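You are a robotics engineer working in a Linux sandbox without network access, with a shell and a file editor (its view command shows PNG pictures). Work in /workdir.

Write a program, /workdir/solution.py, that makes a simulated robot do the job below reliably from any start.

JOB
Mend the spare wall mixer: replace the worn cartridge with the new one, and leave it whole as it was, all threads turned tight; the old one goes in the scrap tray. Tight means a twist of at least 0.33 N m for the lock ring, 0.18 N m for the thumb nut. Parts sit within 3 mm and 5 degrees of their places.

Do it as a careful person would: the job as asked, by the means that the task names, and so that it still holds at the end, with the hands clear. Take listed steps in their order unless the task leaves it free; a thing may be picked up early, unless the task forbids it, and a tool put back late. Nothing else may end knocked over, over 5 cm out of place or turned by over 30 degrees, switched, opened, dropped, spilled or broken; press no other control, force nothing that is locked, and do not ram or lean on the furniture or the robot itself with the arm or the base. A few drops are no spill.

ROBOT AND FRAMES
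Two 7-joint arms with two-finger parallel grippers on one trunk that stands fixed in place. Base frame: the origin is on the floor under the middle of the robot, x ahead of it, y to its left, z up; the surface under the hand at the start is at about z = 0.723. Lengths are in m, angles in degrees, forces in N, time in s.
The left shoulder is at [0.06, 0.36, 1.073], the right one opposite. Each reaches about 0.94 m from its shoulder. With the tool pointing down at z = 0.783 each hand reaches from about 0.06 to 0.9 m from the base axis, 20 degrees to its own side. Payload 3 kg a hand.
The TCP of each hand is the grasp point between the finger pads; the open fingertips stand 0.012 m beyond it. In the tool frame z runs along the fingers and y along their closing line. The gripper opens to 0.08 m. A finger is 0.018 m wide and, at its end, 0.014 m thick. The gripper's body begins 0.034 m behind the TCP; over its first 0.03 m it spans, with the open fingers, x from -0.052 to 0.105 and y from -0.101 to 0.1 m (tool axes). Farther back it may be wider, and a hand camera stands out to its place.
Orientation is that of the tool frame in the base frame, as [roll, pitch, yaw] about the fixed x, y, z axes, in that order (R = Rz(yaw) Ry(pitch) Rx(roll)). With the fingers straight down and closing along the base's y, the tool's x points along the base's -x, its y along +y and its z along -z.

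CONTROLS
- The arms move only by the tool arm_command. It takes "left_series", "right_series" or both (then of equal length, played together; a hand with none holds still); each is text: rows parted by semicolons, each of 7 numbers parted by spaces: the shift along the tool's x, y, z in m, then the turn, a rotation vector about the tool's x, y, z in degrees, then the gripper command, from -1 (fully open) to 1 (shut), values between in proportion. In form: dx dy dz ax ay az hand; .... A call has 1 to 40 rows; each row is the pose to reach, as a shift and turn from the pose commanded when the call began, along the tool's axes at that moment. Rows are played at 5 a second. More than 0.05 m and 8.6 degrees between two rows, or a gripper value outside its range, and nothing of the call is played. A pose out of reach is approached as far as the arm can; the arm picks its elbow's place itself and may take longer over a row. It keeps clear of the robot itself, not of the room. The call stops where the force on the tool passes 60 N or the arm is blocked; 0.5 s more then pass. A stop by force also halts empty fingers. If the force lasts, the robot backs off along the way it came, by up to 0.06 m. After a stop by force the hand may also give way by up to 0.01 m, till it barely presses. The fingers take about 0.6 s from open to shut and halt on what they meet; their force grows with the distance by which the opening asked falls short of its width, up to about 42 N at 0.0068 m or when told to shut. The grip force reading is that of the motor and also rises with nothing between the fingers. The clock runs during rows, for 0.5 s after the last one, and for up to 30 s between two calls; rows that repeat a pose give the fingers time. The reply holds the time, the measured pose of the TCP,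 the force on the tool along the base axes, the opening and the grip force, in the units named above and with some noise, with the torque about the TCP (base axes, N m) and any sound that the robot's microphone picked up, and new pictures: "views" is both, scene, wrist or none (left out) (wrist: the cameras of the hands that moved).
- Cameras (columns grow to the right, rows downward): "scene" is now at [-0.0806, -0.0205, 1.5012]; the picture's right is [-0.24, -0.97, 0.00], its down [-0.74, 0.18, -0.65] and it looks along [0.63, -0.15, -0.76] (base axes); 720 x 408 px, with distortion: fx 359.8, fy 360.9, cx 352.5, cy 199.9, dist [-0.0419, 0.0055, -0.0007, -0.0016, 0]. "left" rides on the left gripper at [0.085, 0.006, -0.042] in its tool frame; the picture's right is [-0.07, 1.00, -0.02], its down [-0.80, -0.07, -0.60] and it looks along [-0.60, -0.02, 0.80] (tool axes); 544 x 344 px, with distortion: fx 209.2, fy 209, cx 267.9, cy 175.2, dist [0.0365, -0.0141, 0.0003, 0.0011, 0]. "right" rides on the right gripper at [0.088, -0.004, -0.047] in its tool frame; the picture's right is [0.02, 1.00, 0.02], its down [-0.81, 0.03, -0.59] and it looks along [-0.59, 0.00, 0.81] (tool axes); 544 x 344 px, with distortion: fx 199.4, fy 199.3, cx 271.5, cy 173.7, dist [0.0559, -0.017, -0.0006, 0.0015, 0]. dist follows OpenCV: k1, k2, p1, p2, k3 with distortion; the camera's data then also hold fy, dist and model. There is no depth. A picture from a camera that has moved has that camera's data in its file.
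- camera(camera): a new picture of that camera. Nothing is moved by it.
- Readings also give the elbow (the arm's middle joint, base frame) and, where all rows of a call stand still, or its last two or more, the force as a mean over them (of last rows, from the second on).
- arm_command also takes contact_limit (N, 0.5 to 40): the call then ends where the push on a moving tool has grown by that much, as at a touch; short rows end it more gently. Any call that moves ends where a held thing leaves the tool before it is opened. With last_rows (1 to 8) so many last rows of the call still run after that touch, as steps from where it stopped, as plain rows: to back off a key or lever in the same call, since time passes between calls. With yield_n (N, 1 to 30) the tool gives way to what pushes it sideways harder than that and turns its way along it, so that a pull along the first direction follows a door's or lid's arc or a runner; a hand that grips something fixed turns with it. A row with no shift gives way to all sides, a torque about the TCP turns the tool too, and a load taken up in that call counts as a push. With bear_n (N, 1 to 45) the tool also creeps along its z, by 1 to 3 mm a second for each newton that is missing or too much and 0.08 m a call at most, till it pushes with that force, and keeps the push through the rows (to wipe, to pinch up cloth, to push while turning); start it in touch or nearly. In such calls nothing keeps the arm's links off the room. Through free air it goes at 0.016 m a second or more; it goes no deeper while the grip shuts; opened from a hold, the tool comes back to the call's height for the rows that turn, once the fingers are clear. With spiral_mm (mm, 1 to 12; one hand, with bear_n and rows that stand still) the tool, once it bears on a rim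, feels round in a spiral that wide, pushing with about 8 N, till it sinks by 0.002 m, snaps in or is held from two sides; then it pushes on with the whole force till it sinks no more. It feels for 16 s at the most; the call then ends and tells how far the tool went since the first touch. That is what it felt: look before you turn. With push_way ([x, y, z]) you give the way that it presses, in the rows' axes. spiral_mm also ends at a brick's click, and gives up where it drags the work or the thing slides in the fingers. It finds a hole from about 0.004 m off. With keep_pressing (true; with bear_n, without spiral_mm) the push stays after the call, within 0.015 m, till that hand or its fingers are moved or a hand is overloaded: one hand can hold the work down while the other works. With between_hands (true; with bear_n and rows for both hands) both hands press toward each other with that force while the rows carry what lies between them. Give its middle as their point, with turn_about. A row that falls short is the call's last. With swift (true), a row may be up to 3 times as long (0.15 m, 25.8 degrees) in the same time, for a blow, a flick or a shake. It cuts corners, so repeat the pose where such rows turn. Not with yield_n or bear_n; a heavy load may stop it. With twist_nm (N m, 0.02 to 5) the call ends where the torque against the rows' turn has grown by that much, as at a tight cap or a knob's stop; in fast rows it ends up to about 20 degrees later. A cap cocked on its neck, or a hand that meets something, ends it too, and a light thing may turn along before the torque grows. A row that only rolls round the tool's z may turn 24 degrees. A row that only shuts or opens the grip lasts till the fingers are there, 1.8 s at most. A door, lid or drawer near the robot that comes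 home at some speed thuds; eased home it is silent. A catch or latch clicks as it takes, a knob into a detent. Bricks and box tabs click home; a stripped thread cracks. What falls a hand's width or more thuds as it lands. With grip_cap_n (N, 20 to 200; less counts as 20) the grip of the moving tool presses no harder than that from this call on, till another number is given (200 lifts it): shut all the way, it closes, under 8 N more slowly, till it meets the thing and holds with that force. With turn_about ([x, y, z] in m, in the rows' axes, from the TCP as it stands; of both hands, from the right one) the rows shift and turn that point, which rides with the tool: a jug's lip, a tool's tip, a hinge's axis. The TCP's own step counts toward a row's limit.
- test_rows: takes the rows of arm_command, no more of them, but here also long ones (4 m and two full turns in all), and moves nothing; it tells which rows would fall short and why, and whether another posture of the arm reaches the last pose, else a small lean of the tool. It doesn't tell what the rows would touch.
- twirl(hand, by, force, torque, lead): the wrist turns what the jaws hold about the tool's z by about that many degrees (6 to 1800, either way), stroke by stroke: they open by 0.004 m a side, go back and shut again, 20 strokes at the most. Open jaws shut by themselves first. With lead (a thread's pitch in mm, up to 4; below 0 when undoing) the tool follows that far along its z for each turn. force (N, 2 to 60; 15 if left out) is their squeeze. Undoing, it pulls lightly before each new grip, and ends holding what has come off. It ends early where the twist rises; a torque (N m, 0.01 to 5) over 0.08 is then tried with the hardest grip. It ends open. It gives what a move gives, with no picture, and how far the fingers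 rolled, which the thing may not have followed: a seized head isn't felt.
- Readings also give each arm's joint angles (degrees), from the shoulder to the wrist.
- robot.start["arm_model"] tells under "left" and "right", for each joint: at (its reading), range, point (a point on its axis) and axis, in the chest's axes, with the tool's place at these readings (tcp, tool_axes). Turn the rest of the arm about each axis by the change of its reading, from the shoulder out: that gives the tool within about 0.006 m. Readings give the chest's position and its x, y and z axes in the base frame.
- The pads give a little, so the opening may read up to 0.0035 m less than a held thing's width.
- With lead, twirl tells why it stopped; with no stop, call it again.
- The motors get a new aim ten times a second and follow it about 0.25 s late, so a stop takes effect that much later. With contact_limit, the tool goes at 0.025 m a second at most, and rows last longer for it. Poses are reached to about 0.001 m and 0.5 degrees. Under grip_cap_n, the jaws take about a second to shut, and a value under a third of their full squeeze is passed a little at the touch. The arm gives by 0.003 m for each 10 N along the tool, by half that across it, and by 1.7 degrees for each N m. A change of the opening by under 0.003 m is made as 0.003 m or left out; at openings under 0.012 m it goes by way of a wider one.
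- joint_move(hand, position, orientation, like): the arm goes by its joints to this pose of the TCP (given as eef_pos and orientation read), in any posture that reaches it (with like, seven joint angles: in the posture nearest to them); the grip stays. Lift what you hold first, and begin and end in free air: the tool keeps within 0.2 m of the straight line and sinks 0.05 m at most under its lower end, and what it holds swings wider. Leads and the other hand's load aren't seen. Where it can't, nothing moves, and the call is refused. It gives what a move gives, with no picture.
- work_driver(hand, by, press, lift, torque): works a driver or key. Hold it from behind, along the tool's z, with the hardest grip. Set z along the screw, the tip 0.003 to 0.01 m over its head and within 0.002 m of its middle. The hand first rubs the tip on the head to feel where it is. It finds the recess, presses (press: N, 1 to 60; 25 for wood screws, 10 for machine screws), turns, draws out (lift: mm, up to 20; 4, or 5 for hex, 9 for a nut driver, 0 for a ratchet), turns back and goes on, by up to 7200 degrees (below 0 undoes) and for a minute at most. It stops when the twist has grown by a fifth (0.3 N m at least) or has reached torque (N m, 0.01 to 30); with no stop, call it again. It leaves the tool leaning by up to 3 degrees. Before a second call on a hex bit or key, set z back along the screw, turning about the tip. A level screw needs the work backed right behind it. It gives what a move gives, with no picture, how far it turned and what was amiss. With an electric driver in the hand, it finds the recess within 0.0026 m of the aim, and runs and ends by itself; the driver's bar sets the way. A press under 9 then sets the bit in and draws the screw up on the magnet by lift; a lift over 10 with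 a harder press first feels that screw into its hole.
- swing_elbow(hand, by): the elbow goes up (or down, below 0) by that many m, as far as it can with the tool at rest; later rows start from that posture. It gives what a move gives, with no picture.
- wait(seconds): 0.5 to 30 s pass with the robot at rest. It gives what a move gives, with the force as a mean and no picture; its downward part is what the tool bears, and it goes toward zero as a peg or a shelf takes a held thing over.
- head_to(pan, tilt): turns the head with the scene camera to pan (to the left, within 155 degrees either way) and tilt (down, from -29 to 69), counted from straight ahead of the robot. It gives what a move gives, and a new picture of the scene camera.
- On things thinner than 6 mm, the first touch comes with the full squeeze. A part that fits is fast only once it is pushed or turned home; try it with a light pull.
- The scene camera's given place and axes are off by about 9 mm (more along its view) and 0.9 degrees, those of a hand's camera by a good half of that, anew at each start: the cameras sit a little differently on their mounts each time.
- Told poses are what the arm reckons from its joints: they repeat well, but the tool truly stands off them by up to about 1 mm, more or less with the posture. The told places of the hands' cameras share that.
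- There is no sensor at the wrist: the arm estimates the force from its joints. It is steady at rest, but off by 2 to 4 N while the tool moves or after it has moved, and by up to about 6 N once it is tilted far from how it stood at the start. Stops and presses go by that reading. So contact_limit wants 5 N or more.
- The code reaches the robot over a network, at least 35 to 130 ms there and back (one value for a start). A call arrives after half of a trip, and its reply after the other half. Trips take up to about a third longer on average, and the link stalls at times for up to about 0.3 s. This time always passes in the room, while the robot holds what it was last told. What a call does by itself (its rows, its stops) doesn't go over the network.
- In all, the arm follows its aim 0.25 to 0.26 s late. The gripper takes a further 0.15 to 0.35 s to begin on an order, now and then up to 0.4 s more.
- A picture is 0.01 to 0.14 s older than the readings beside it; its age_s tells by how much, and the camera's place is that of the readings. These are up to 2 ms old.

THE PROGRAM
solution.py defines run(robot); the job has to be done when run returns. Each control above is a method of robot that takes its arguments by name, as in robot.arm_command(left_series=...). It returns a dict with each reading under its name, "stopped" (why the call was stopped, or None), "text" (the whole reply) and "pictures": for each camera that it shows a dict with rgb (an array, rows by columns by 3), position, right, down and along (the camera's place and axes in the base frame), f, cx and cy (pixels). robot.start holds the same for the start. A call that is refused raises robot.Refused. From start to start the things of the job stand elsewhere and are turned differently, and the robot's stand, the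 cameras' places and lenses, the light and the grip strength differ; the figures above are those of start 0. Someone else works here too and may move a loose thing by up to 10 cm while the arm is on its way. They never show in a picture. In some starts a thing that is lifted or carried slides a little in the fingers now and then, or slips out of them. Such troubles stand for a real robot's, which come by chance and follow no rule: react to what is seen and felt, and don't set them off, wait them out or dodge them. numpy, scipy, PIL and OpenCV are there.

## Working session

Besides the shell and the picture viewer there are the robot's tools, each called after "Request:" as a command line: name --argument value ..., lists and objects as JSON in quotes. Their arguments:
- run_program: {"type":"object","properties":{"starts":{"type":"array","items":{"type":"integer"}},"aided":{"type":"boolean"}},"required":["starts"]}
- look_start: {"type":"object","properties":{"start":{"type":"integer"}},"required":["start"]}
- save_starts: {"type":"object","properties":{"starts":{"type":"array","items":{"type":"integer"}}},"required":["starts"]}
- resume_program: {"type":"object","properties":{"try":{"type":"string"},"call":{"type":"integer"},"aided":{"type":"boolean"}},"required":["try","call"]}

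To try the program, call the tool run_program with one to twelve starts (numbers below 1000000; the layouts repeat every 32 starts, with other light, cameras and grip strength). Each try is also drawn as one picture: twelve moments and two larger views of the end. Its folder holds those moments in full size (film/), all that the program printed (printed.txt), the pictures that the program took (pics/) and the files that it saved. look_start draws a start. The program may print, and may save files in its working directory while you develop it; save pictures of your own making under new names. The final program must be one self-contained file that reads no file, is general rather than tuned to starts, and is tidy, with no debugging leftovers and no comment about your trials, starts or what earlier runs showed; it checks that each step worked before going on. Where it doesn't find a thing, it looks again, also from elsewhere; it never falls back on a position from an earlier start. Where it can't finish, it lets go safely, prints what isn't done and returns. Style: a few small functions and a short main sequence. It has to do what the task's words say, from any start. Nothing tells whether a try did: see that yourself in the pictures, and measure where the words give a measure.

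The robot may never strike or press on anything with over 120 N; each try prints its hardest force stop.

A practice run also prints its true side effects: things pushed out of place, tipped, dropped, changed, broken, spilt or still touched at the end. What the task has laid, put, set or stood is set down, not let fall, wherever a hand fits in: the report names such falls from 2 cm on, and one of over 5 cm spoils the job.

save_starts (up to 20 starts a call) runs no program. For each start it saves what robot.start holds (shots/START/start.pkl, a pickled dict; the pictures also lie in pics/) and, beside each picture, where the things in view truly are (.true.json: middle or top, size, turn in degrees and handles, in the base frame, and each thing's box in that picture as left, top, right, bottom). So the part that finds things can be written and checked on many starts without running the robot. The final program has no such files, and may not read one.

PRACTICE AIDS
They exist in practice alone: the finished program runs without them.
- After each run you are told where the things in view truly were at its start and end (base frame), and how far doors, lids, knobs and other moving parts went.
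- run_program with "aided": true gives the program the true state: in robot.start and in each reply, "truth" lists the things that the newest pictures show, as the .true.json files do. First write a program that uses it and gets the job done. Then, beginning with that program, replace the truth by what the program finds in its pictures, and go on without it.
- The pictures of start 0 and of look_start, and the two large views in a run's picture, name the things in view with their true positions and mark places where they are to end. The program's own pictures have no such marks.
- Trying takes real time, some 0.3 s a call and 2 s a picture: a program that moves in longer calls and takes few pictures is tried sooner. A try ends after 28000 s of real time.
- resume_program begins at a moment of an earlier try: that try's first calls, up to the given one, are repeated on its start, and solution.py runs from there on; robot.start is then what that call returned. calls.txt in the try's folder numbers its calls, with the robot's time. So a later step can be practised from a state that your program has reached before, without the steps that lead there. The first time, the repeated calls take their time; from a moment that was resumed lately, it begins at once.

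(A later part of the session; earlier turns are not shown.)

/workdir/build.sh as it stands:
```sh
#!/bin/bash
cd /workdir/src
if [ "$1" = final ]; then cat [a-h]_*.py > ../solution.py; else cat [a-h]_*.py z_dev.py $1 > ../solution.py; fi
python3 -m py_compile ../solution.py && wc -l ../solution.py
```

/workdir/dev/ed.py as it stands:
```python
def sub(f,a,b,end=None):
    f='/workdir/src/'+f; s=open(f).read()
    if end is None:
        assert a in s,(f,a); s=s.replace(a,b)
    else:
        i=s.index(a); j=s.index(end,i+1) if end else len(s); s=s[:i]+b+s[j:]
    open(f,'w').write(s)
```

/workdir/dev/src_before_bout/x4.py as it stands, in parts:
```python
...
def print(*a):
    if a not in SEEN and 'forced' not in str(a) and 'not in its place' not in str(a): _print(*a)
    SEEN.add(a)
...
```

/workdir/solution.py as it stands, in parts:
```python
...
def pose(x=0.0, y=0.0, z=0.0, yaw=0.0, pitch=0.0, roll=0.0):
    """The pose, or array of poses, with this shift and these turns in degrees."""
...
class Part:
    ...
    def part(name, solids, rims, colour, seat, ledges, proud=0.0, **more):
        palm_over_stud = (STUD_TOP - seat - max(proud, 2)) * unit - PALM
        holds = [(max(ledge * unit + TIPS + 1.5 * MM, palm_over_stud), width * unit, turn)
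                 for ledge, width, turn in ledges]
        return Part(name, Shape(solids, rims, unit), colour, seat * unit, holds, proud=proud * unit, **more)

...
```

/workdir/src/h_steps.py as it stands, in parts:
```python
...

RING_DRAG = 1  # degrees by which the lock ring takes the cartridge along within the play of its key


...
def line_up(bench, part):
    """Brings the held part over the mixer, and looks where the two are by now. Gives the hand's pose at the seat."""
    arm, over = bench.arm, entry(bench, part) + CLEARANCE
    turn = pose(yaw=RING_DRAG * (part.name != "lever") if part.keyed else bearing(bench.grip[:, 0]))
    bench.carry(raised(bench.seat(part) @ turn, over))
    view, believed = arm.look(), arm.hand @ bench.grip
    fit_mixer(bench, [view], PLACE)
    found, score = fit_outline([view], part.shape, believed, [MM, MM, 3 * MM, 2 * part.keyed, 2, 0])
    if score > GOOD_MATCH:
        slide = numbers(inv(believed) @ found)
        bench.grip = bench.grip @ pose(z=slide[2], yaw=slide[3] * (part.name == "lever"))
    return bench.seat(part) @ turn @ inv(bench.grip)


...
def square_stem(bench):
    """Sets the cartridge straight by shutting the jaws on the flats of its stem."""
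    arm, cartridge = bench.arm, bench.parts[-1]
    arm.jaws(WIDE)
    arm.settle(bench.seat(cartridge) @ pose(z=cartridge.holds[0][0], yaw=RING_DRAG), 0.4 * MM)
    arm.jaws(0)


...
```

Request:
run_program --starts '[336,337,338,339,340,341,342,343,344,345,346,347]'

```text
start 336: the program ran to its end; ended at 1341 s after 590 calls; force stops 0; side effects: none; picture: runs/069_start336/film.png
truly, at the start (base frame, m): new cartridge middle [0.644, -0.005, 0.752], turned -106.0 degrees; cover sleeve middle [0.687, 0.232, 0.802], turned -77.0 degrees; mixer lever middle [0.653, 0.224, 0.828], turned -77.0 degrees; thumb nut middle [0.687, 0.232, 0.849], turned -94.0 degrees; scrap top [0.752, 0.02, 0.719], turned -9.0 degrees
truly, at the end (base frame, m): cover sleeve middle [0.686, 0.232, 0.802], turned -77.0 degrees; mixer lever middle [0.653, 0.224, 0.829], turned -78.0 degrees; thumb nut middle [0.687, 0.232, 0.848], turned 91.0 degrees; worn cartridge middle [0.748, 0.021, 0.756], turned -83.0 degrees; scrap top [0.752, 0.02, 0.719], turned -9.0 degrees
The mixer is mended, and the worn cartridge is in the scrap tray.

start 337: the program ran to its end; ended at 1578 s after 667 calls; force stops 0; side effects: none; picture: runs/069_start337/film.png
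truly, at the start (base frame, m): new cartridge middle [0.534, -0.05, 0.769], turned -109.0 degrees; cover sleeve middle [0.694, 0.078, 0.821], turned -100.0 degrees; mixer lever middle [0.658, 0.084, 0.85], turned -100.0 degrees; thumb nut middle [0.694, 0.078, 0.87], turned -12.0 degrees; scrap top [0.676, -0.234, 0.734], turned 124.0 degrees; scrap tray middle [0.676, -0.234, 0.744], turned 124.0 degrees
truly, at the end (base frame, m): cover sleeve middle [0.695, 0.077, 0.821], turned -100.0 degrees; mixer lever middle [0.66, 0.085, 0.85], turned -103.0 degrees; thumb nut middle [0.694, 0.078, 0.87], turned -49.0 degrees; worn cartridge middle [0.67, -0.232, 0.773], turned -116.0 degrees; scrap top [0.676, -0.234, 0.734], turned 124.0 degrees
The mixer is mended, and the worn cartridge is in the scrap tray.

start 338: the program ran to its end; ended at 1543 s after 617 calls; force stops 0; side effects: none; picture: runs/069_start338/film.png
truly, at the start (base frame, m): new cartridge middle [0.661, 0.05, 0.756], turned -57.0 degrees; cover sleeve middle [0.631, 0.216, 0.812], turned -85.0 degrees; mixer lever middle [0.592, 0.213, 0.843], turned -85.0 degrees; thumb nut middle [0.631, 0.216, 0.864], turned -12.0 degrees; scrap top [0.539, -0.016, 0.719], turned -90.0 degrees; scrap tray middle [0.539, -0.016, 0.729], turned -90.0 degrees
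truly, at the end (base frame, m): cover sleeve middle [0.63, 0.216, 0.812], turned -85.0 degrees; mixer lever middle [0.593, 0.213, 0.843], turned -86.0 degrees; thumb nut middle [0.631, 0.216, 0.864], turned 80.0 degrees; worn cartridge middle [0.536, -0.016, 0.76], turned -90.0 degrees; scrap top [0.539, -0.016, 0.719], turned -90.0 degrees
The mixer is mended, and the worn cartridge is in the scrap tray.

start 339: the program ran to its end; ended at 1686 s after 674 calls; force stops 0; side effects: none; picture: runs/069_start339/film.png
truly, at the start (base frame, m): new cartridge middle [0.62, -0.237, 0.755], turned -74.0 degrees; cover sleeve middle [0.728, -0.03, 0.805], turned -105.0 degrees; mixer lever middle [0.695, -0.021, 0.832], turned -105.0 degrees; thumb nut middle [0.728, -0.03, 0.852], turned 62.0 degrees; scrap top [0.652, -0.364, 0.722], turned -100.0 degrees; scrap tray middle [0.652, -0.364, 0.731], turned -100.0 degrees
truly, at the end (base frame, m): new cartridge middle [0.726, -0.029, 0.816], turned -106.0 degrees; cover sleeve middle [0.728, -0.03, 0.805], turned -105.0 degrees; mixer lever middle [0.695, -0.02, 0.833], turned -107.0 degrees; thumb nut middle [0.728, -0.03, 0.851], turned 54.0 degrees; worn cartridge middle [0.649, -0.364, 0.759], turned -99.0 degrees; scrap top [0.652, -0.364, 0.722], turned -100.0 degrees
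The mixer is mended, and the worn cartridge is in the scrap tray.

start 340: the program ran to its end; ended at 1614 s after 722 calls; force stops 0; side effects: none; picture: runs/069_start340/film.png
truly, at the start (base frame, m): new cartridge middle [0.772, -0.027, 0.753], turned -1.0 degrees; cover sleeve middle [0.73, 0.141, 0.806], turned -98.0 degrees; mixer lever middle [0.694, 0.146, 0.834], turned -98.0 degrees; thumb nut middle [0.73, 0.141, 0.854], turned 22.0 degrees; scrap top [0.743, -0.117, 0.718], turned -47.0 degrees; scrap tray middle [0.743, -0.117, 0.728], turned -47.0 degrees
truly, at the end (base frame, m): cover sleeve middle [0.731, 0.141, 0.805], turned -98.0 degrees; mixer lever middle [0.695, 0.146, 0.834], turned -99.0 degrees; thumb nut middle [0.73, 0.141, 0.854], turned 80.0 degrees; worn cartridge middle [0.738, -0.116, 0.757], turned -107.0 degrees; scrap top [0.743, -0.117, 0.718], turned -47.0 degrees
Setback: the new cartridge does not get to its place.
The mixer is mended, and the worn cartridge is in the scrap tray.

start 341: the program ran to its end; ended at 1795 s after 756 calls; force stops 0; side effects: none; picture: runs/069_start341/film.png
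truly, at the start (base frame, m): new cartridge middle [0.709, -0.032, 0.755], turned 44.0 degrees; cover sleeve middle [0.708, 0.144, 0.812], turned -83.0 degrees; mixer lever middle [0.67, 0.14, 0.842], turned -83.0 degrees; thumb nut middle [0.708, 0.144, 0.863], turned -83.0 degrees; scrap top [0.739, -0.19, 0.718], turned -102.0 degrees; scrap tray middle [0.739, -0.19, 0.728], turned -102.0 degrees
truly, at the end (base frame, m): cover sleeve middle [0.709, 0.144, 0.811], turned -83.0 degrees; mixer lever middle [0.67, 0.141, 0.842], turned -86.0 degrees; thumb nut middle [0.708, 0.144, 0.863], turned 86.0 degrees; worn cartridge middle [0.73, -0.189, 0.759], turned -102.0 degrees; scrap top [0.739, -0.191, 0.718], turned -102.0 degrees
The mixer is mended, and the worn cartridge is in the scrap tray.

start 342: the program ran to its end; ended at 1682 s after 726 calls; force stops 0; side effects: none; picture: runs/069_start342/film.png
truly, at the start (base frame, m): new cartridge middle [0.787, -0.174, 0.752], turned 101.0 degrees; cover sleeve middle [0.743, 0.025, 0.803], turned -99.0 degrees; mixer lever middle [0.708, 0.03, 0.832], turned -99.0 degrees; thumb nut middle [0.743, 0.025, 0.851], turned -99.0 degrees; scrap top [0.702, -0.318, 0.718], turned -108.0 degrees; scrap tray middle [0.702, -0.318, 0.728], turned -108.0 degrees
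truly, at the end (base frame, m): cover sleeve middle [0.743, 0.024, 0.803], turned -99.0 degrees; mixer lever middle [0.708, 0.031, 0.832], turned -102.0 degrees; thumb nut middle [0.743, 0.025, 0.851], turned 151.0 degrees; worn cartridge middle [0.697, -0.317, 0.756], turned -94.0 degrees; scrap top [0.702, -0.318, 0.718], turned -108.0 degrees
The mixer is mended, and the worn cartridge is in the scrap tray.

start 343: the program ran to its end; ended at 1622 s after 721 calls; force stops 0; side effects: none; picture: runs/069_start343/film.png
truly, at the start (base frame, m): new cartridge middle [0.791, -0.183, 0.756], turned -166.0 degrees; cover sleeve middle [0.734, 0.081, 0.806], turned -95.0 degrees; mixer lever middle [0.7, 0.084, 0.832], turned -95.0 degrees; thumb nut middle [0.734, 0.081, 0.853], turned 16.0 degrees; scrap top [0.621, -0.107, 0.723], turned 98.0 degrees; scrap tray middle [0.621, -0.107, 0.732], turned 98.0 degrees
truly, at the end (base frame, m): cover sleeve middle [0.734, 0.081, 0.806], turned -95.0 degrees; mixer lever middle [0.701, 0.085, 0.833], turned -97.0 degrees; thumb nut middle [0.734, 0.081, 0.852], turned 41.0 degrees; worn cartridge middle [0.618, -0.109, 0.76], turned -98.0 degrees; scrap top [0.621, -0.107, 0.723], turned 98.0 degrees
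The mixer is mended, and the worn cartridge is in the scrap tray.

start 344: the program ran to its end; ended at 1635 s after 701 calls; force stops 0; side effects: none; picture: runs/069_start344/film.png
truly, at the start (base frame, m): new cartridge middle [0.657, 0.033, 0.764], turned -43.0 degrees; cover sleeve middle [0.772, 0.154, 0.813], turned -94.0 degrees; mixer lever middle [0.738, 0.156, 0.838], turned -94.0 degrees; thumb nut middle [0.772, 0.154, 0.859], turned 57.0 degrees; scrap top [0.788, -0.1, 0.731], turned 53.0 degrees; scrap tray middle [0.788, -0.1, 0.741], turned 53.0 degrees
truly, at the end (base frame, m): cover sleeve middle [0.772, 0.154, 0.813], turned -94.0 degrees; mixer lever middle [0.738, 0.157, 0.84], turned -96.0 degrees; thumb nut middle [0.772, 0.154, 0.858], turned 83.0 degrees; worn cartridge middle [0.782, -0.098, 0.767], turned -95.0 degrees; scrap top [0.788, -0.1, 0.731], turned 53.0 degrees
The mixer is mended, and the worn cartridge is in the scrap tray.

start 345: the program ran to its end; ended at 1391 s after 621 calls; force stops 0; side effects: none; picture: runs/069_start345/film.png
truly, at the start (base frame, m): new cartridge middle [0.626, -0.218, 0.747], turned -156.0 degrees; cover sleeve middle [0.651, -0.023, 0.795], turned -101.0 degrees; mixer lever middle [0.618, -0.016, 0.822], turned -101.0 degrees; thumb nut middle [0.651, -0.023, 0.841], turned 99.0 degrees; scrap top [0.499, -0.191, 0.715], turned -177.0 degrees; scrap tray middle [0.499, -0.191, 0.724], turned -177.0 degrees
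truly, at the end (base frame, m): new cartridge middle [0.65, -0.022, 0.806], turned -99.0 degrees; cover sleeve middle [0.651, -0.023, 0.795], turned -101.0 degrees; mixer lever middle [0.619, -0.017, 0.822], turned -101.0 degrees; thumb nut middle [0.651, -0.023, 0.84], turned -69.0 degrees; worn cartridge middle [0.496, -0.191, 0.751], turned -103.0 degrees; scrap top [0.499, -0.191, 0.715], turned -177.0 degrees
The mixer is mended, and the worn cartridge is in the scrap tray.

start 346: the program ran to its end; ended at 2206 s after 925 calls; force stops 0; side effects: none; picture: runs/069_start346/film.png
truly, at the start (base frame, m): new cartridge middle [0.764, 0.061, 0.771], turned 20.0 degrees; cover sleeve middle [0.615, 0.178, 0.826], turned -88.0 degrees; mixer lever middle [0.577, 0.177, 0.856], turned -88.0 degrees; thumb nut middle [0.615, 0.178, 0.878], turned 178.0 degrees; scrap top [0.62, -0.163, 0.733], turned -91.0 degrees; scrap tray middle [0.62, -0.163, 0.743], turned -91.0 degrees
truly, at the end (base frame, m): cover sleeve middle [0.616, 0.178, 0.826], turned -89.0 degrees; mixer lever middle [0.577, 0.178, 0.857], turned -89.0 degrees; thumb nut middle [0.615, 0.178, 0.877], turned 142.0 degrees; worn cartridge middle [0.615, -0.163, 0.774], turned -89.0 degrees; scrap top [0.621, -0.163, 0.733], turned -91.0 degrees
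Setback: the part slipped out of the fingers.
Setback: the part slipped out of the fingers.
Setback: the part slid down in the fingers.
Setback: the part slipped out of the fingers.
Setback: the part slipped out of the fingers.
The mixer is mended, and the worn cartridge is in the scrap tray.

start 347: the program ran to its end; ended at 1916 s after 850 calls; force stops 0; side effects: none; picture: runs/069_start347/film.png
truly, at the start (base frame, m): new cartridge middle [0.588, 0.009, 0.757], turned -158.0 degrees; cover sleeve middle [0.711, 0.145, 0.813], turned -96.0 degrees; mixer lever middle [0.672, 0.148, 0.843], turned -96.0 degrees; thumb nut middle [0.711, 0.145, 0.866], turned 107.0 degrees; scrap top [0.743, -0.104, 0.72], turned 168.0 degrees; scrap tray middle [0.743, -0.104, 0.729], turned 168.0 degrees
truly, at the end (base frame, m): cover sleeve middle [0.711, 0.144, 0.813], turned -93.0 degrees; mixer lever middle [0.673, 0.149, 0.844], turned -98.0 degrees; thumb nut middle [0.711, 0.145, 0.865], turned 78.0 degrees; worn cartridge middle [0.737, -0.103, 0.761], turned -101.0 degrees; scrap top [0.744, -0.105, 0.72], turned 168.0 degrees
Setback: the part slipped out of the fingers.
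Setback: the part slipped out of the fingers.
Setback: the part slipped out of the fingers.
Setback: the part slipped out of the fingers.
The mixer is mended, and the worn cartridge is in the scrap tray.
```

View /workdir/runs/069_start340/film.png

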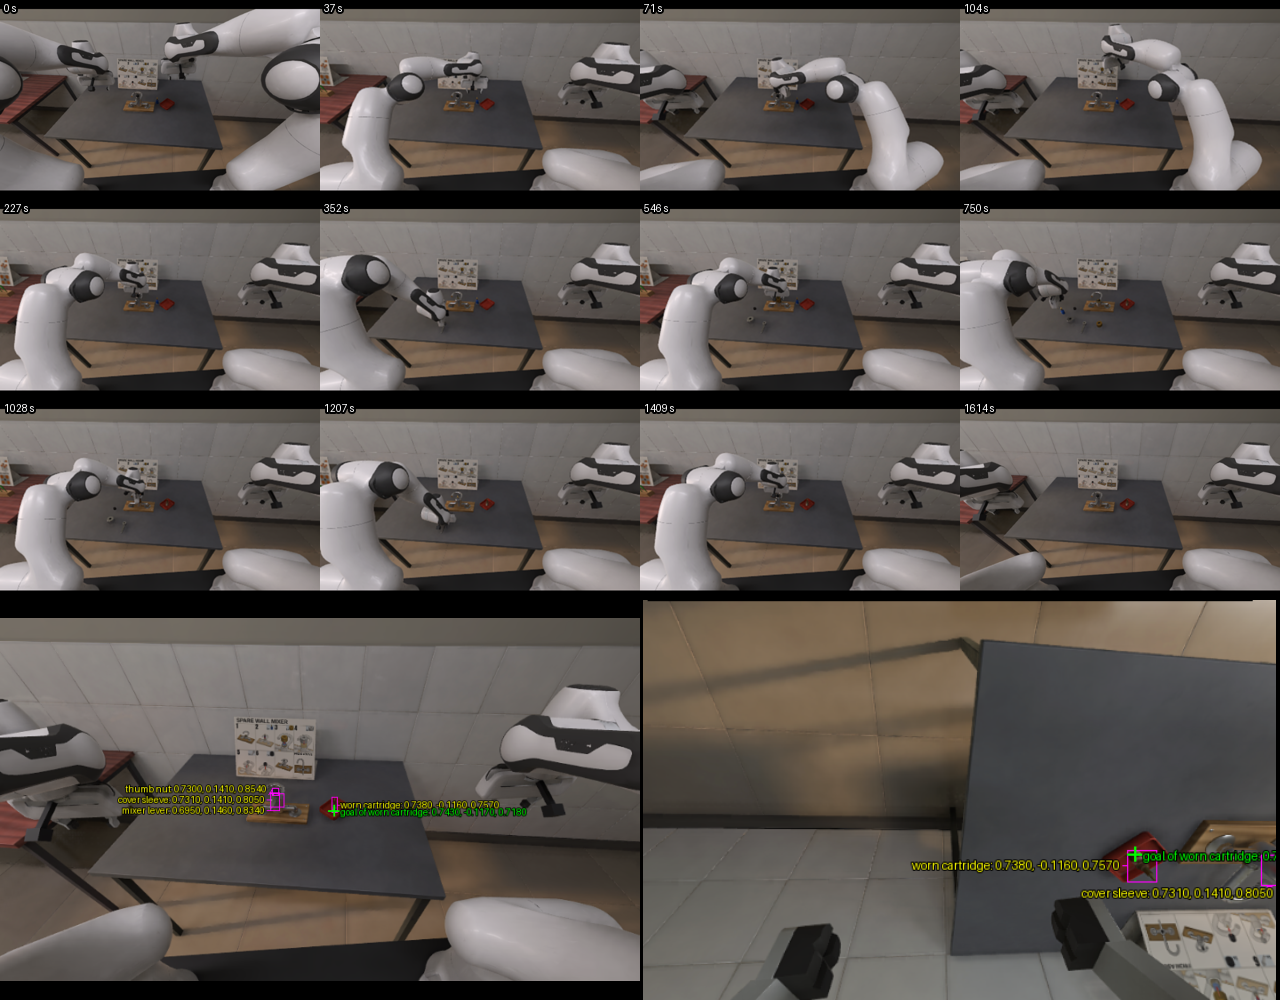

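View /workdir/runs/069_start346/film.png

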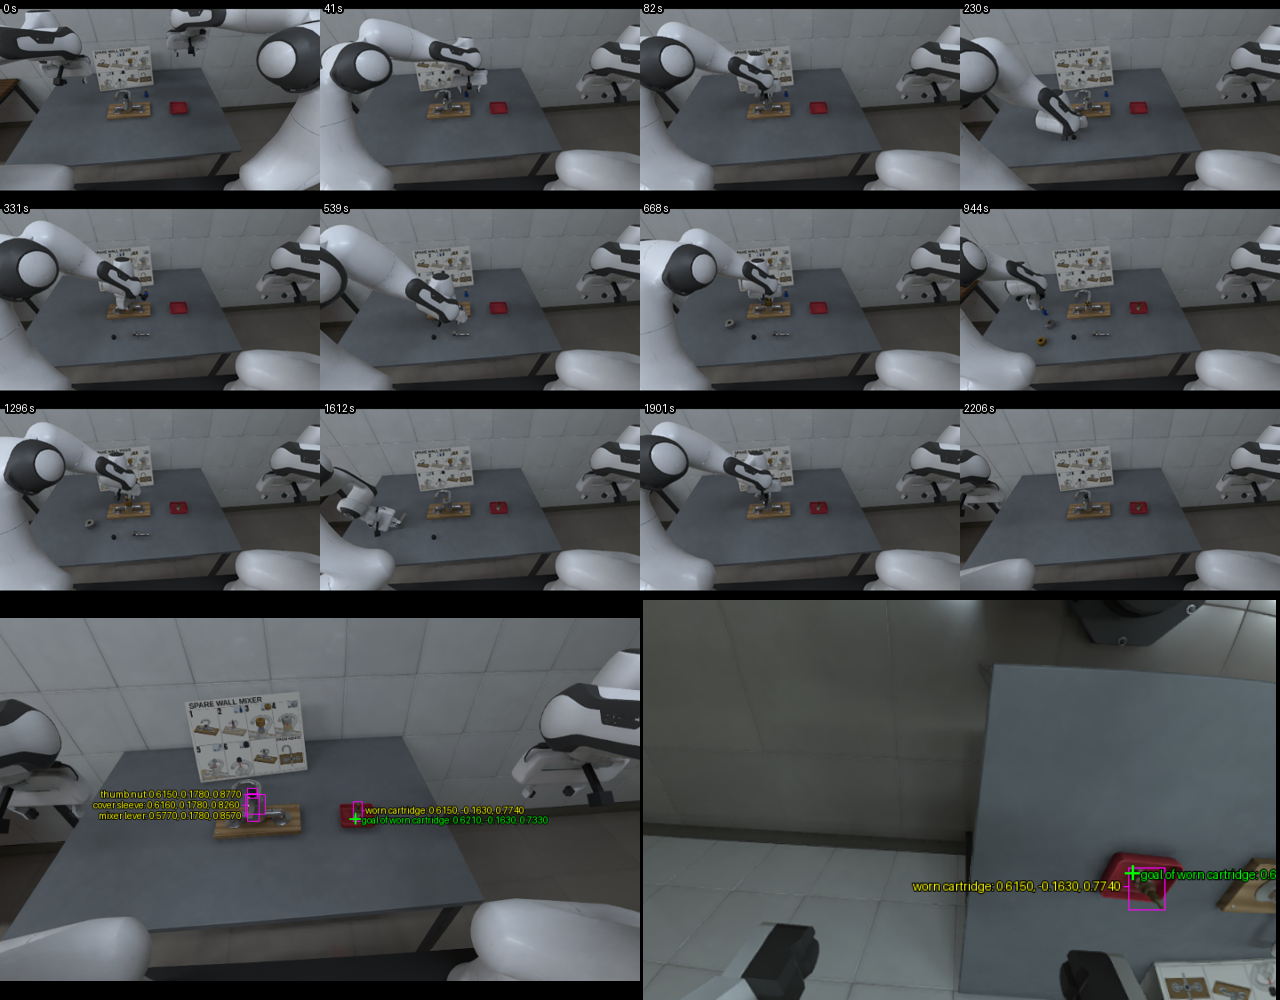

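```bash
cd /workdir/dev; cat > e.py <<'E'
from ed import sub
sub('h_steps.py','''RING_DRAG = 1  # degrees by which the lock ring takes the cartridge along within the play of its key
''','''DRAG = {"new cartridge": 2, "lever": 1}  # degrees by which tightening the threads takes these along within their play
''')
sub('h_steps.py','''pose(yaw=RING_DRAG * (part.name != "lever") if part.keyed else''','''pose(yaw=DRAG[part.name] if part.keyed else''')
sub('h_steps.py','yaw=RING_DRAG)','yaw=DRAG[cartridge.name])')
E
grep -q "^DRAG" ../src/h_steps.py || python3 e.py; cd ..; ./build.sh final; cp solution.py dev/final_v5.py; awk 'length>120{print FILENAME": "FNR}' solution.py; diff dev/final_v4.py solution.py
```

```text
1401 ../solution.py
1198c1198
< RING_DRAG = 1  # degrees by which the lock ring takes the cartridge along within the play of its key
---
> DRAG = {"new cartridge": 2, "lever": 1}  # degrees by which tightening the threads takes these along within their play
1248c1248
<     turn = pose(yaw=RING_DRAG * (part.name != "lever") if part.keyed else bearing(bench.grip[:, 0]))
---
>     turn = pose(yaw=DRAG[part.name] if part.keyed else bearing(bench.grip[:, 0]))
1276c1276
<     arm.settle(bench.seat(cartridge) @ pose(z=cartridge.holds[0][0], yaw=RING_DRAG), 0.4 * MM)
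---
>     arm.settle(bench.seat(cartridge) @ pose(z=cartridge.holds[0][0], yaw=DRAG[cartridge.name]), 0.4 * MM)
```

Request:
run_program --starts '[348,349,350,351,352,353,354,355,356,357,358,359]'

```text
start 348: the program ran to its end; ended at 1621 s after 750 calls; force stops 0; side effects: none; picture: runs/070_start348/film.png
truly, at the start (base frame, m): new cartridge middle [0.774, -0.18, 0.749], turned 163.0 degrees; cover sleeve middle [0.696, 0.009, 0.8], turned -96.0 degrees; mixer lever middle [0.661, 0.012, 0.827], turned -96.0 degrees; thumb nut middle [0.696, 0.009, 0.849], turned 1.0 degrees; scrap top [0.651, -0.323, 0.715], turned -99.0 degrees; scrap tray middle [0.651, -0.323, 0.725], turned -99.0 degrees
truly, at the end (base frame, m): cover sleeve middle [0.696, 0.009, 0.8], turned -95.0 degrees; mixer lever middle [0.662, 0.012, 0.828], turned -96.0 degrees; thumb nut middle [0.696, 0.009, 0.848], turned -35.0 degrees; worn cartridge middle [0.643, -0.321, 0.753], turned -99.0 degrees; scrap top [0.651, -0.323, 0.715], turned -99.0 degrees
The mixer is mended, and the worn cartridge is in the scrap tray.

start 349: the program ran to its end; ended at 1558 s after 691 calls; force stops 0; side effects: none; picture: runs/070_start349/film.png
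truly, at the start (base frame, m): new cartridge middle [0.564, 0.012, 0.765], turned -146.0 degrees; cover sleeve middle [0.715, 0.097, 0.815], turned -94.0 degrees; mixer lever middle [0.681, 0.099, 0.841], turned -94.0 degrees; thumb nut middle [0.715, 0.097, 0.862], turned -30.0 degrees; scrap top [0.708, -0.245, 0.732], turned -86.0 degrees; scrap tray middle [0.708, -0.245, 0.742], turned -86.0 degrees
truly, at the end (base frame, m): cover sleeve middle [0.715, 0.097, 0.815], turned -94.0 degrees; mixer lever middle [0.681, 0.099, 0.843], turned -94.0 degrees; thumb nut middle [0.715, 0.097, 0.861], turned 32.0 degrees; worn cartridge middle [0.7, -0.243, 0.769], turned -113.0 degrees; scrap top [0.708, -0.245, 0.732], turned -86.0 degrees
The mixer is mended, and the worn cartridge is in the scrap tray.

start 350: the program ran to its end; ended at 1394 s after 616 calls; force stops 0; side effects: none; picture: runs/070_start350/film.png
truly, at the start (base frame, m): new cartridge middle [0.583, 0.063, 0.764], turned 33.0 degrees; cover sleeve middle [0.719, 0.262, 0.816], turned -77.0 degrees; mixer lever middle [0.685, 0.254, 0.843], turned -77.0 degrees; thumb nut middle [0.719, 0.262, 0.865], turned -69.0 degrees; scrap top [0.805, -0.004, 0.73], turned 56.0 degrees; scrap tray middle [0.805, -0.004, 0.74], turned 56.0 degrees
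truly, at the end (base frame, m): cover sleeve middle [0.72, 0.261, 0.816], turned -77.0 degrees; mixer lever middle [0.686, 0.254, 0.845], turned -78.0 degrees; thumb nut middle [0.719, 0.262, 0.864], turned 142.0 degrees; worn cartridge middle [0.803, -0.003, 0.768], turned -95.0 degrees; scrap top [0.805, -0.004, 0.73], turned 56.0 degrees
The mixer is mended, and the worn cartridge is in the scrap tray.

start 351: the program ran to its end; ended at 1473 s after 626 calls; force stops 0; side effects: none; picture: runs/070_start351/film.png
truly, at the start (base frame, m): new cartridge middle [0.747, -0.013, 0.756], turned -103.0 degrees; cover sleeve middle [0.662, 0.155, 0.807], turned -93.0 degrees; mixer lever middle [0.626, 0.157, 0.833], turned -93.0 degrees; thumb nut middle [0.662, 0.155, 0.855], turned 36.0 degrees; scrap top [0.634, -0.156, 0.722], turned -75.0 degrees; scrap tray middle [0.634, -0.156, 0.732], turned -75.0 degrees
truly, at the end (base frame, m): cover sleeve middle [0.662, 0.155, 0.807], turned -93.0 degrees; mixer lever middle [0.627, 0.157, 0.834], turned -94.0 degrees; thumb nut middle [0.662, 0.155, 0.853], turned -61.0 degrees; worn cartridge middle [0.631, -0.158, 0.76], turned -90.0 degrees; scrap top [0.634, -0.156, 0.722], turned -75.0 degrees
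The mixer is mended, and the worn cartridge is in the scrap tray.

start 352: the program ran to its end; ended at 1484 s after 667 calls; force stops 0; side effects: none; picture: runs/070_start352/film.png
truly, at the start (base frame, m): new cartridge middle [0.553, -0.01, 0.76], turned -176.0 degrees; cover sleeve middle [0.647, 0.049, 0.81], turned -96.0 degrees; mixer lever middle [0.612, 0.053, 0.837], turned -96.0 degrees; thumb nut middle [0.647, 0.049, 0.857], turned 34.0 degrees; scrap top [0.615, -0.297, 0.727], turned -96.0 degrees; scrap tray middle [0.615, -0.297, 0.737], turned -96.0 degrees
truly, at the end (base frame, m): cover sleeve middle [0.647, 0.048, 0.81], turned -96.0 degrees; mixer lever middle [0.613, 0.053, 0.838], turned -97.0 degrees; thumb nut middle [0.647, 0.049, 0.856], turned 123.0 degrees; worn cartridge middle [0.61, -0.299, 0.764], turned -124.0 degrees; scrap top [0.615, -0.297, 0.727], turned -96.0 degrees
The mixer is mended, and the worn cartridge is in the scrap tray.

start 353: the program ran to its end; ended at 1615 s after 735 calls; force stops 0; side effects: none; picture: runs/070_start353/film.png
truly, at the start (base frame, m): new cartridge middle [0.764, -0.144, 0.767], turned -176.0 degrees; cover sleeve middle [0.711, 0.023, 0.823], turned -102.0 degrees; mixer lever middle [0.674, 0.031, 0.852], turned -102.0 degrees; thumb nut middle [0.711, 0.023, 0.876], turned 26.0 degrees; scrap top [0.588, -0.141, 0.73], turned 125.0 degrees; scrap tray middle [0.588, -0.141, 0.74], turned 125.0 degrees
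truly, at the end (base frame, m): cover sleeve middle [0.712, 0.023, 0.823], turned -102.0 degrees; mixer lever middle [0.674, 0.03, 0.854], turned -102.0 degrees; thumb nut middle [0.711, 0.023, 0.874], turned -156.0 degrees; worn cartridge middle [0.585, -0.14, 0.771], turned -100.0 degrees; scrap top [0.588, -0.141, 0.73], turned 125.0 degrees
Setback: the part slid down in the fingers.
The mixer is mended, and the worn cartridge is in the scrap tray.

start 354: the program ran to its end; ended at 1662 s after 721 calls; force stops 0; side effects: none; picture: runs/070_start354/film.png
truly, at the start (base frame, m): new cartridge middle [0.681, -0.104, 0.763], turned -5.0 degrees; cover sleeve middle [0.674, 0.071, 0.813], turned -95.0 degrees; mixer lever middle [0.64, 0.074, 0.84], turned -95.0 degrees; thumb nut middle [0.674, 0.071, 0.859], turned -95.0 degrees; scrap top [0.649, -0.271, 0.73], turned -97.0 degrees; scrap tray middle [0.649, -0.271, 0.739], turned -97.0 degrees
truly, at the end (base frame, m): cover sleeve middle [0.674, 0.071, 0.813], turned -94.0 degrees; mixer lever middle [0.641, 0.073, 0.84], turned -95.0 degrees; thumb nut middle [0.674, 0.071, 0.859], turned 143.0 degrees; worn cartridge middle [0.642, -0.271, 0.767], turned -127.0 degrees; scrap top [0.649, -0.271, 0.73], turned -97.0 degrees
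The mixer is mended, and the worn cartridge is in the scrap tray.

start 355: the program ran to its end; ended at 1513 s after 663 calls; force stops 0; side effects: none; picture: runs/070_start355/film.png
truly, at the start (base frame, m): new cartridge middle [0.632, -0.001, 0.764], turned 5.0 degrees; cover sleeve middle [0.619, 0.199, 0.813], turned -81.0 degrees; mixer lever middle [0.585, 0.193, 0.839], turned -81.0 degrees; thumb nut middle [0.619, 0.199, 0.859], turned 157.0 degrees; scrap top [0.685, -0.131, 0.731], turned -77.0 degrees; scrap tray middle [0.685, -0.131, 0.74], turned -77.0 degrees
truly, at the end (base frame, m): cover sleeve middle [0.618, 0.199, 0.813], turned -80.0 degrees; mixer lever middle [0.586, 0.193, 0.84], turned -81.0 degrees; thumb nut middle [0.619, 0.199, 0.858], turned -3.0 degrees; worn cartridge middle [0.68, -0.132, 0.767], turned -92.0 degrees; scrap top [0.685, -0.131, 0.731], turned -77.0 degrees
The mixer is mended, and the worn cartridge is in the scrap tray.

start 356: the program ran to its end; ended at 1669 s after 746 calls; force stops 0; side effects: none; picture: runs/070_start356/film.png
truly, at the start (base frame, m): new cartridge middle [0.544, -0.114, 0.764], turned -6.0 degrees; cover sleeve middle [0.66, 0.029, 0.818], turned -101.0 degrees; mixer lever middle [0.624, 0.036, 0.848], turned -101.0 degrees; thumb nut middle [0.66, 0.029, 0.868], turned -101.0 degrees; scrap top [0.678, -0.175, 0.728], turned 2.0 degrees; scrap tray middle [0.678, -0.175, 0.738], turned 2.0 degrees
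truly, at the end (base frame, m): cover sleeve middle [0.66, 0.029, 0.818], turned -102.0 degrees; mixer lever middle [0.624, 0.036, 0.848], turned -102.0 degrees; thumb nut middle [0.66, 0.029, 0.868], turned 78.0 degrees; worn cartridge middle [0.672, -0.173, 0.768], turned -104.0 degrees; scrap top [0.678, -0.175, 0.728], turned 2.0 degrees
Setback: the part slipped out of the fingers.
The mixer is mended, and the worn cartridge is in the scrap tray.

start 357: the program ran to its end; ended at 1640 s after 726 calls; force stops 0; side effects: none; picture: runs/070_start357/film.png
truly, at the start (base frame, m): new cartridge middle [0.611, 0.115, 0.756], turned -5.0 degrees; cover sleeve middle [0.656, 0.275, 0.811], turned -86.0 degrees; mixer lever middle [0.619, 0.272, 0.841], turned -86.0 degrees; thumb nut middle [0.656, 0.275, 0.861], turned -86.0 degrees; scrap top [0.663, -0.051, 0.72], turned -68.0 degrees; scrap tray middle [0.663, -0.051, 0.729], turned -68.0 degrees
truly, at the end (base frame, m): cover sleeve middle [0.656, 0.274, 0.811], turned -86.0 degrees; mixer lever middle [0.62, 0.271, 0.841], turned -84.0 degrees; thumb nut middle [0.656, 0.275, 0.861], turned -178.0 degrees; worn cartridge middle [0.66, -0.053, 0.76], turned -82.0 degrees; scrap top [0.663, -0.051, 0.72], turned -68.0 degrees
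Setback: the part slipped out of the fingers.
Setback: the part slipped out of the fingers.
Setback: the part slipped out of the fingers.
The mixer is mended, and the worn cartridge is in the scrap tray.

start 358: the program ran to its end; ended at 1743 s after 795 calls; force stops 0; side effects: none; picture: runs/070_start358/film.png
truly, at the start (base frame, m): new cartridge middle [0.531, -0.08, 0.764], turned -36.0 degrees; cover sleeve middle [0.651, 0.119, 0.819], turned -85.0 degrees; mixer lever middle [0.614, 0.116, 0.849], turned -85.0 degrees; thumb nut middle [0.651, 0.119, 0.87], turned 78.0 degrees; scrap top [0.728, -0.156, 0.728], turned 176.0 degrees; scrap tray middle [0.728, -0.156, 0.737], turned 176.0 degrees
truly, at the end (base frame, m): cover sleeve middle [0.652, 0.119, 0.819], turned -70.0 degrees; mixer lever middle [0.615, 0.115, 0.849], turned -85.0 degrees; thumb nut middle [0.651, 0.119, 0.869], turned 41.0 degrees; worn cartridge middle [0.722, -0.158, 0.768], turned -19.0 degrees; scrap top [0.728, -0.156, 0.728], turned 176.0 degrees
Setback: the part slipped out of the fingers.
Setback: row 1 steps farther than a row can; nothing moved.
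The mixer is mended, and the worn cartridge is in the scrap tray.

start 359: the program ran to its end; ended at 1675 s after 754 calls; force stops 0; side effects: none; picture: runs/070_start359/film.png
truly, at the start (base frame, m): new cartridge middle [0.648, -0.092, 0.761], turned -177.0 degrees; cover sleeve middle [0.692, 0.054, 0.813], turned -95.0 degrees; mixer lever middle [0.657, 0.057, 0.839], turned -95.0 degrees; thumb nut middle [0.692, 0.054, 0.861], turned 13.0 degrees; scrap top [0.674, -0.254, 0.728], turned -76.0 degrees; scrap tray middle [0.674, -0.254, 0.738], turned -76.0 degrees
truly, at the end (base frame, m): cover sleeve middle [0.692, 0.054, 0.812], turned -94.0 degrees; mixer lever middle [0.657, 0.057, 0.84], turned -96.0 degrees; thumb nut middle [0.692, 0.054, 0.859], turned -6.0 degrees; worn cartridge middle [0.669, -0.253, 0.765], turned -91.0 degrees; scrap top [0.674, -0.254, 0.728], turned -76.0 degrees
Setback: the lock ring does not run down its thread and turn tight.
The mixer is mended, and the worn cartridge is in the scrap tray.
```

```bash
cd /workdir; cmp solution.py dev/final_v5.py && echo "solution = v5"; cat > dev/tw.py <<'E'
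import glob,sys
for d in sorted(sum((glob.glob('/workdir/runs/'+p) for p in sys.argv[1:]),[])):
    L=[l.split() for l in open(d+'/calls.txt') if l[0].isdigit()]
    groups=[[]]
    for a,b in zip(L,L[1:]):
        if b[3]=='twirl': groups[-1].append(round(float(b[1])-float(a[1])))
        if b[3]=='camera' and groups[-1]: groups.append([])
    print(d[-12:],' || '.join('%d: %s'%(len(g),' '.join(map(str,g[-5:]))) for g in groups[2:] if g))
E
python3 dev/tw.py '068_*' '069_*' '070_*'
```

```text
solution = v5
068_start328 6: 20 20 21 20 23 || 3: 16 15 14 || 21: 8 8 15 12 15
069_start336 14: 8 8 14 14 13 || 18: 8 8 15 13 12
069_start337 17: 8 8 17 16 7 || 21: 8 8 14 13 13
069_start338 17: 8 8 14 14 13 || 20: 8 8 15 13 13
069_start339 17: 16 16 24 14 14 || 21: 15 15 12 12 13
069_start340 17: 8 8 14 14 14 || 20: 7 8 15 13 13
069_start341 17: 8 8 16 14 14 || 23: 8 8 13 13 13
069_start342 14: 8 8 14 14 14 || 22: 8 8 13 13 13
069_start343 17: 8 7 15 13 13 || 24: 7 7 14 12 12
069_start344 17: 7 8 14 12 13 || 24: 7 7 14 12 12
069_start345 14: 8 8 14 14 14 || 18: 8 8 14 13 13
069_start346 16: 7 8 14 14 14 || 21: 7 8 13 6 13
069_start347 18: 8 8 15 14 14 || 21: 8 8 13 13 13
070_start348 15: 8 8 14 15 13 || 21: 8 7 13 12 7
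070_start349 16: 9 8 15 14 14 || 24: 7 8 14 12 12
070_start350 14: 7 7 14 13 15 || 18: 7 7 13 12 12
070_start351 16: 8 8 14 14 13 || 22: 8 8 13 13 13
070_start352 15: 7 8 13 12 12 || 20: 7 7 12 12 12
070_start353 14: 8 8 15 14 14 || 23: 8 7 13 13 13
070_start354 18: 8 8 16 14 14 || 22: 8 8 13 14 12
070_start355 19: 8 8 15 15 14 || 18: 8 7 13 12 13
070_start356 16: 7 7 15 13 15 || 18: 8 8 14 12 12
070_start357 15: 8 8 16 14 14 || 22: 8 7 13 12 13
070_start358 18: 8 8 14 13 14 || 21: 7 8 14 13 13
070_start359 1: 17 || 1: 30 || 18: 7 7 15 13 13 || 20: 7 7 14 12 12
```

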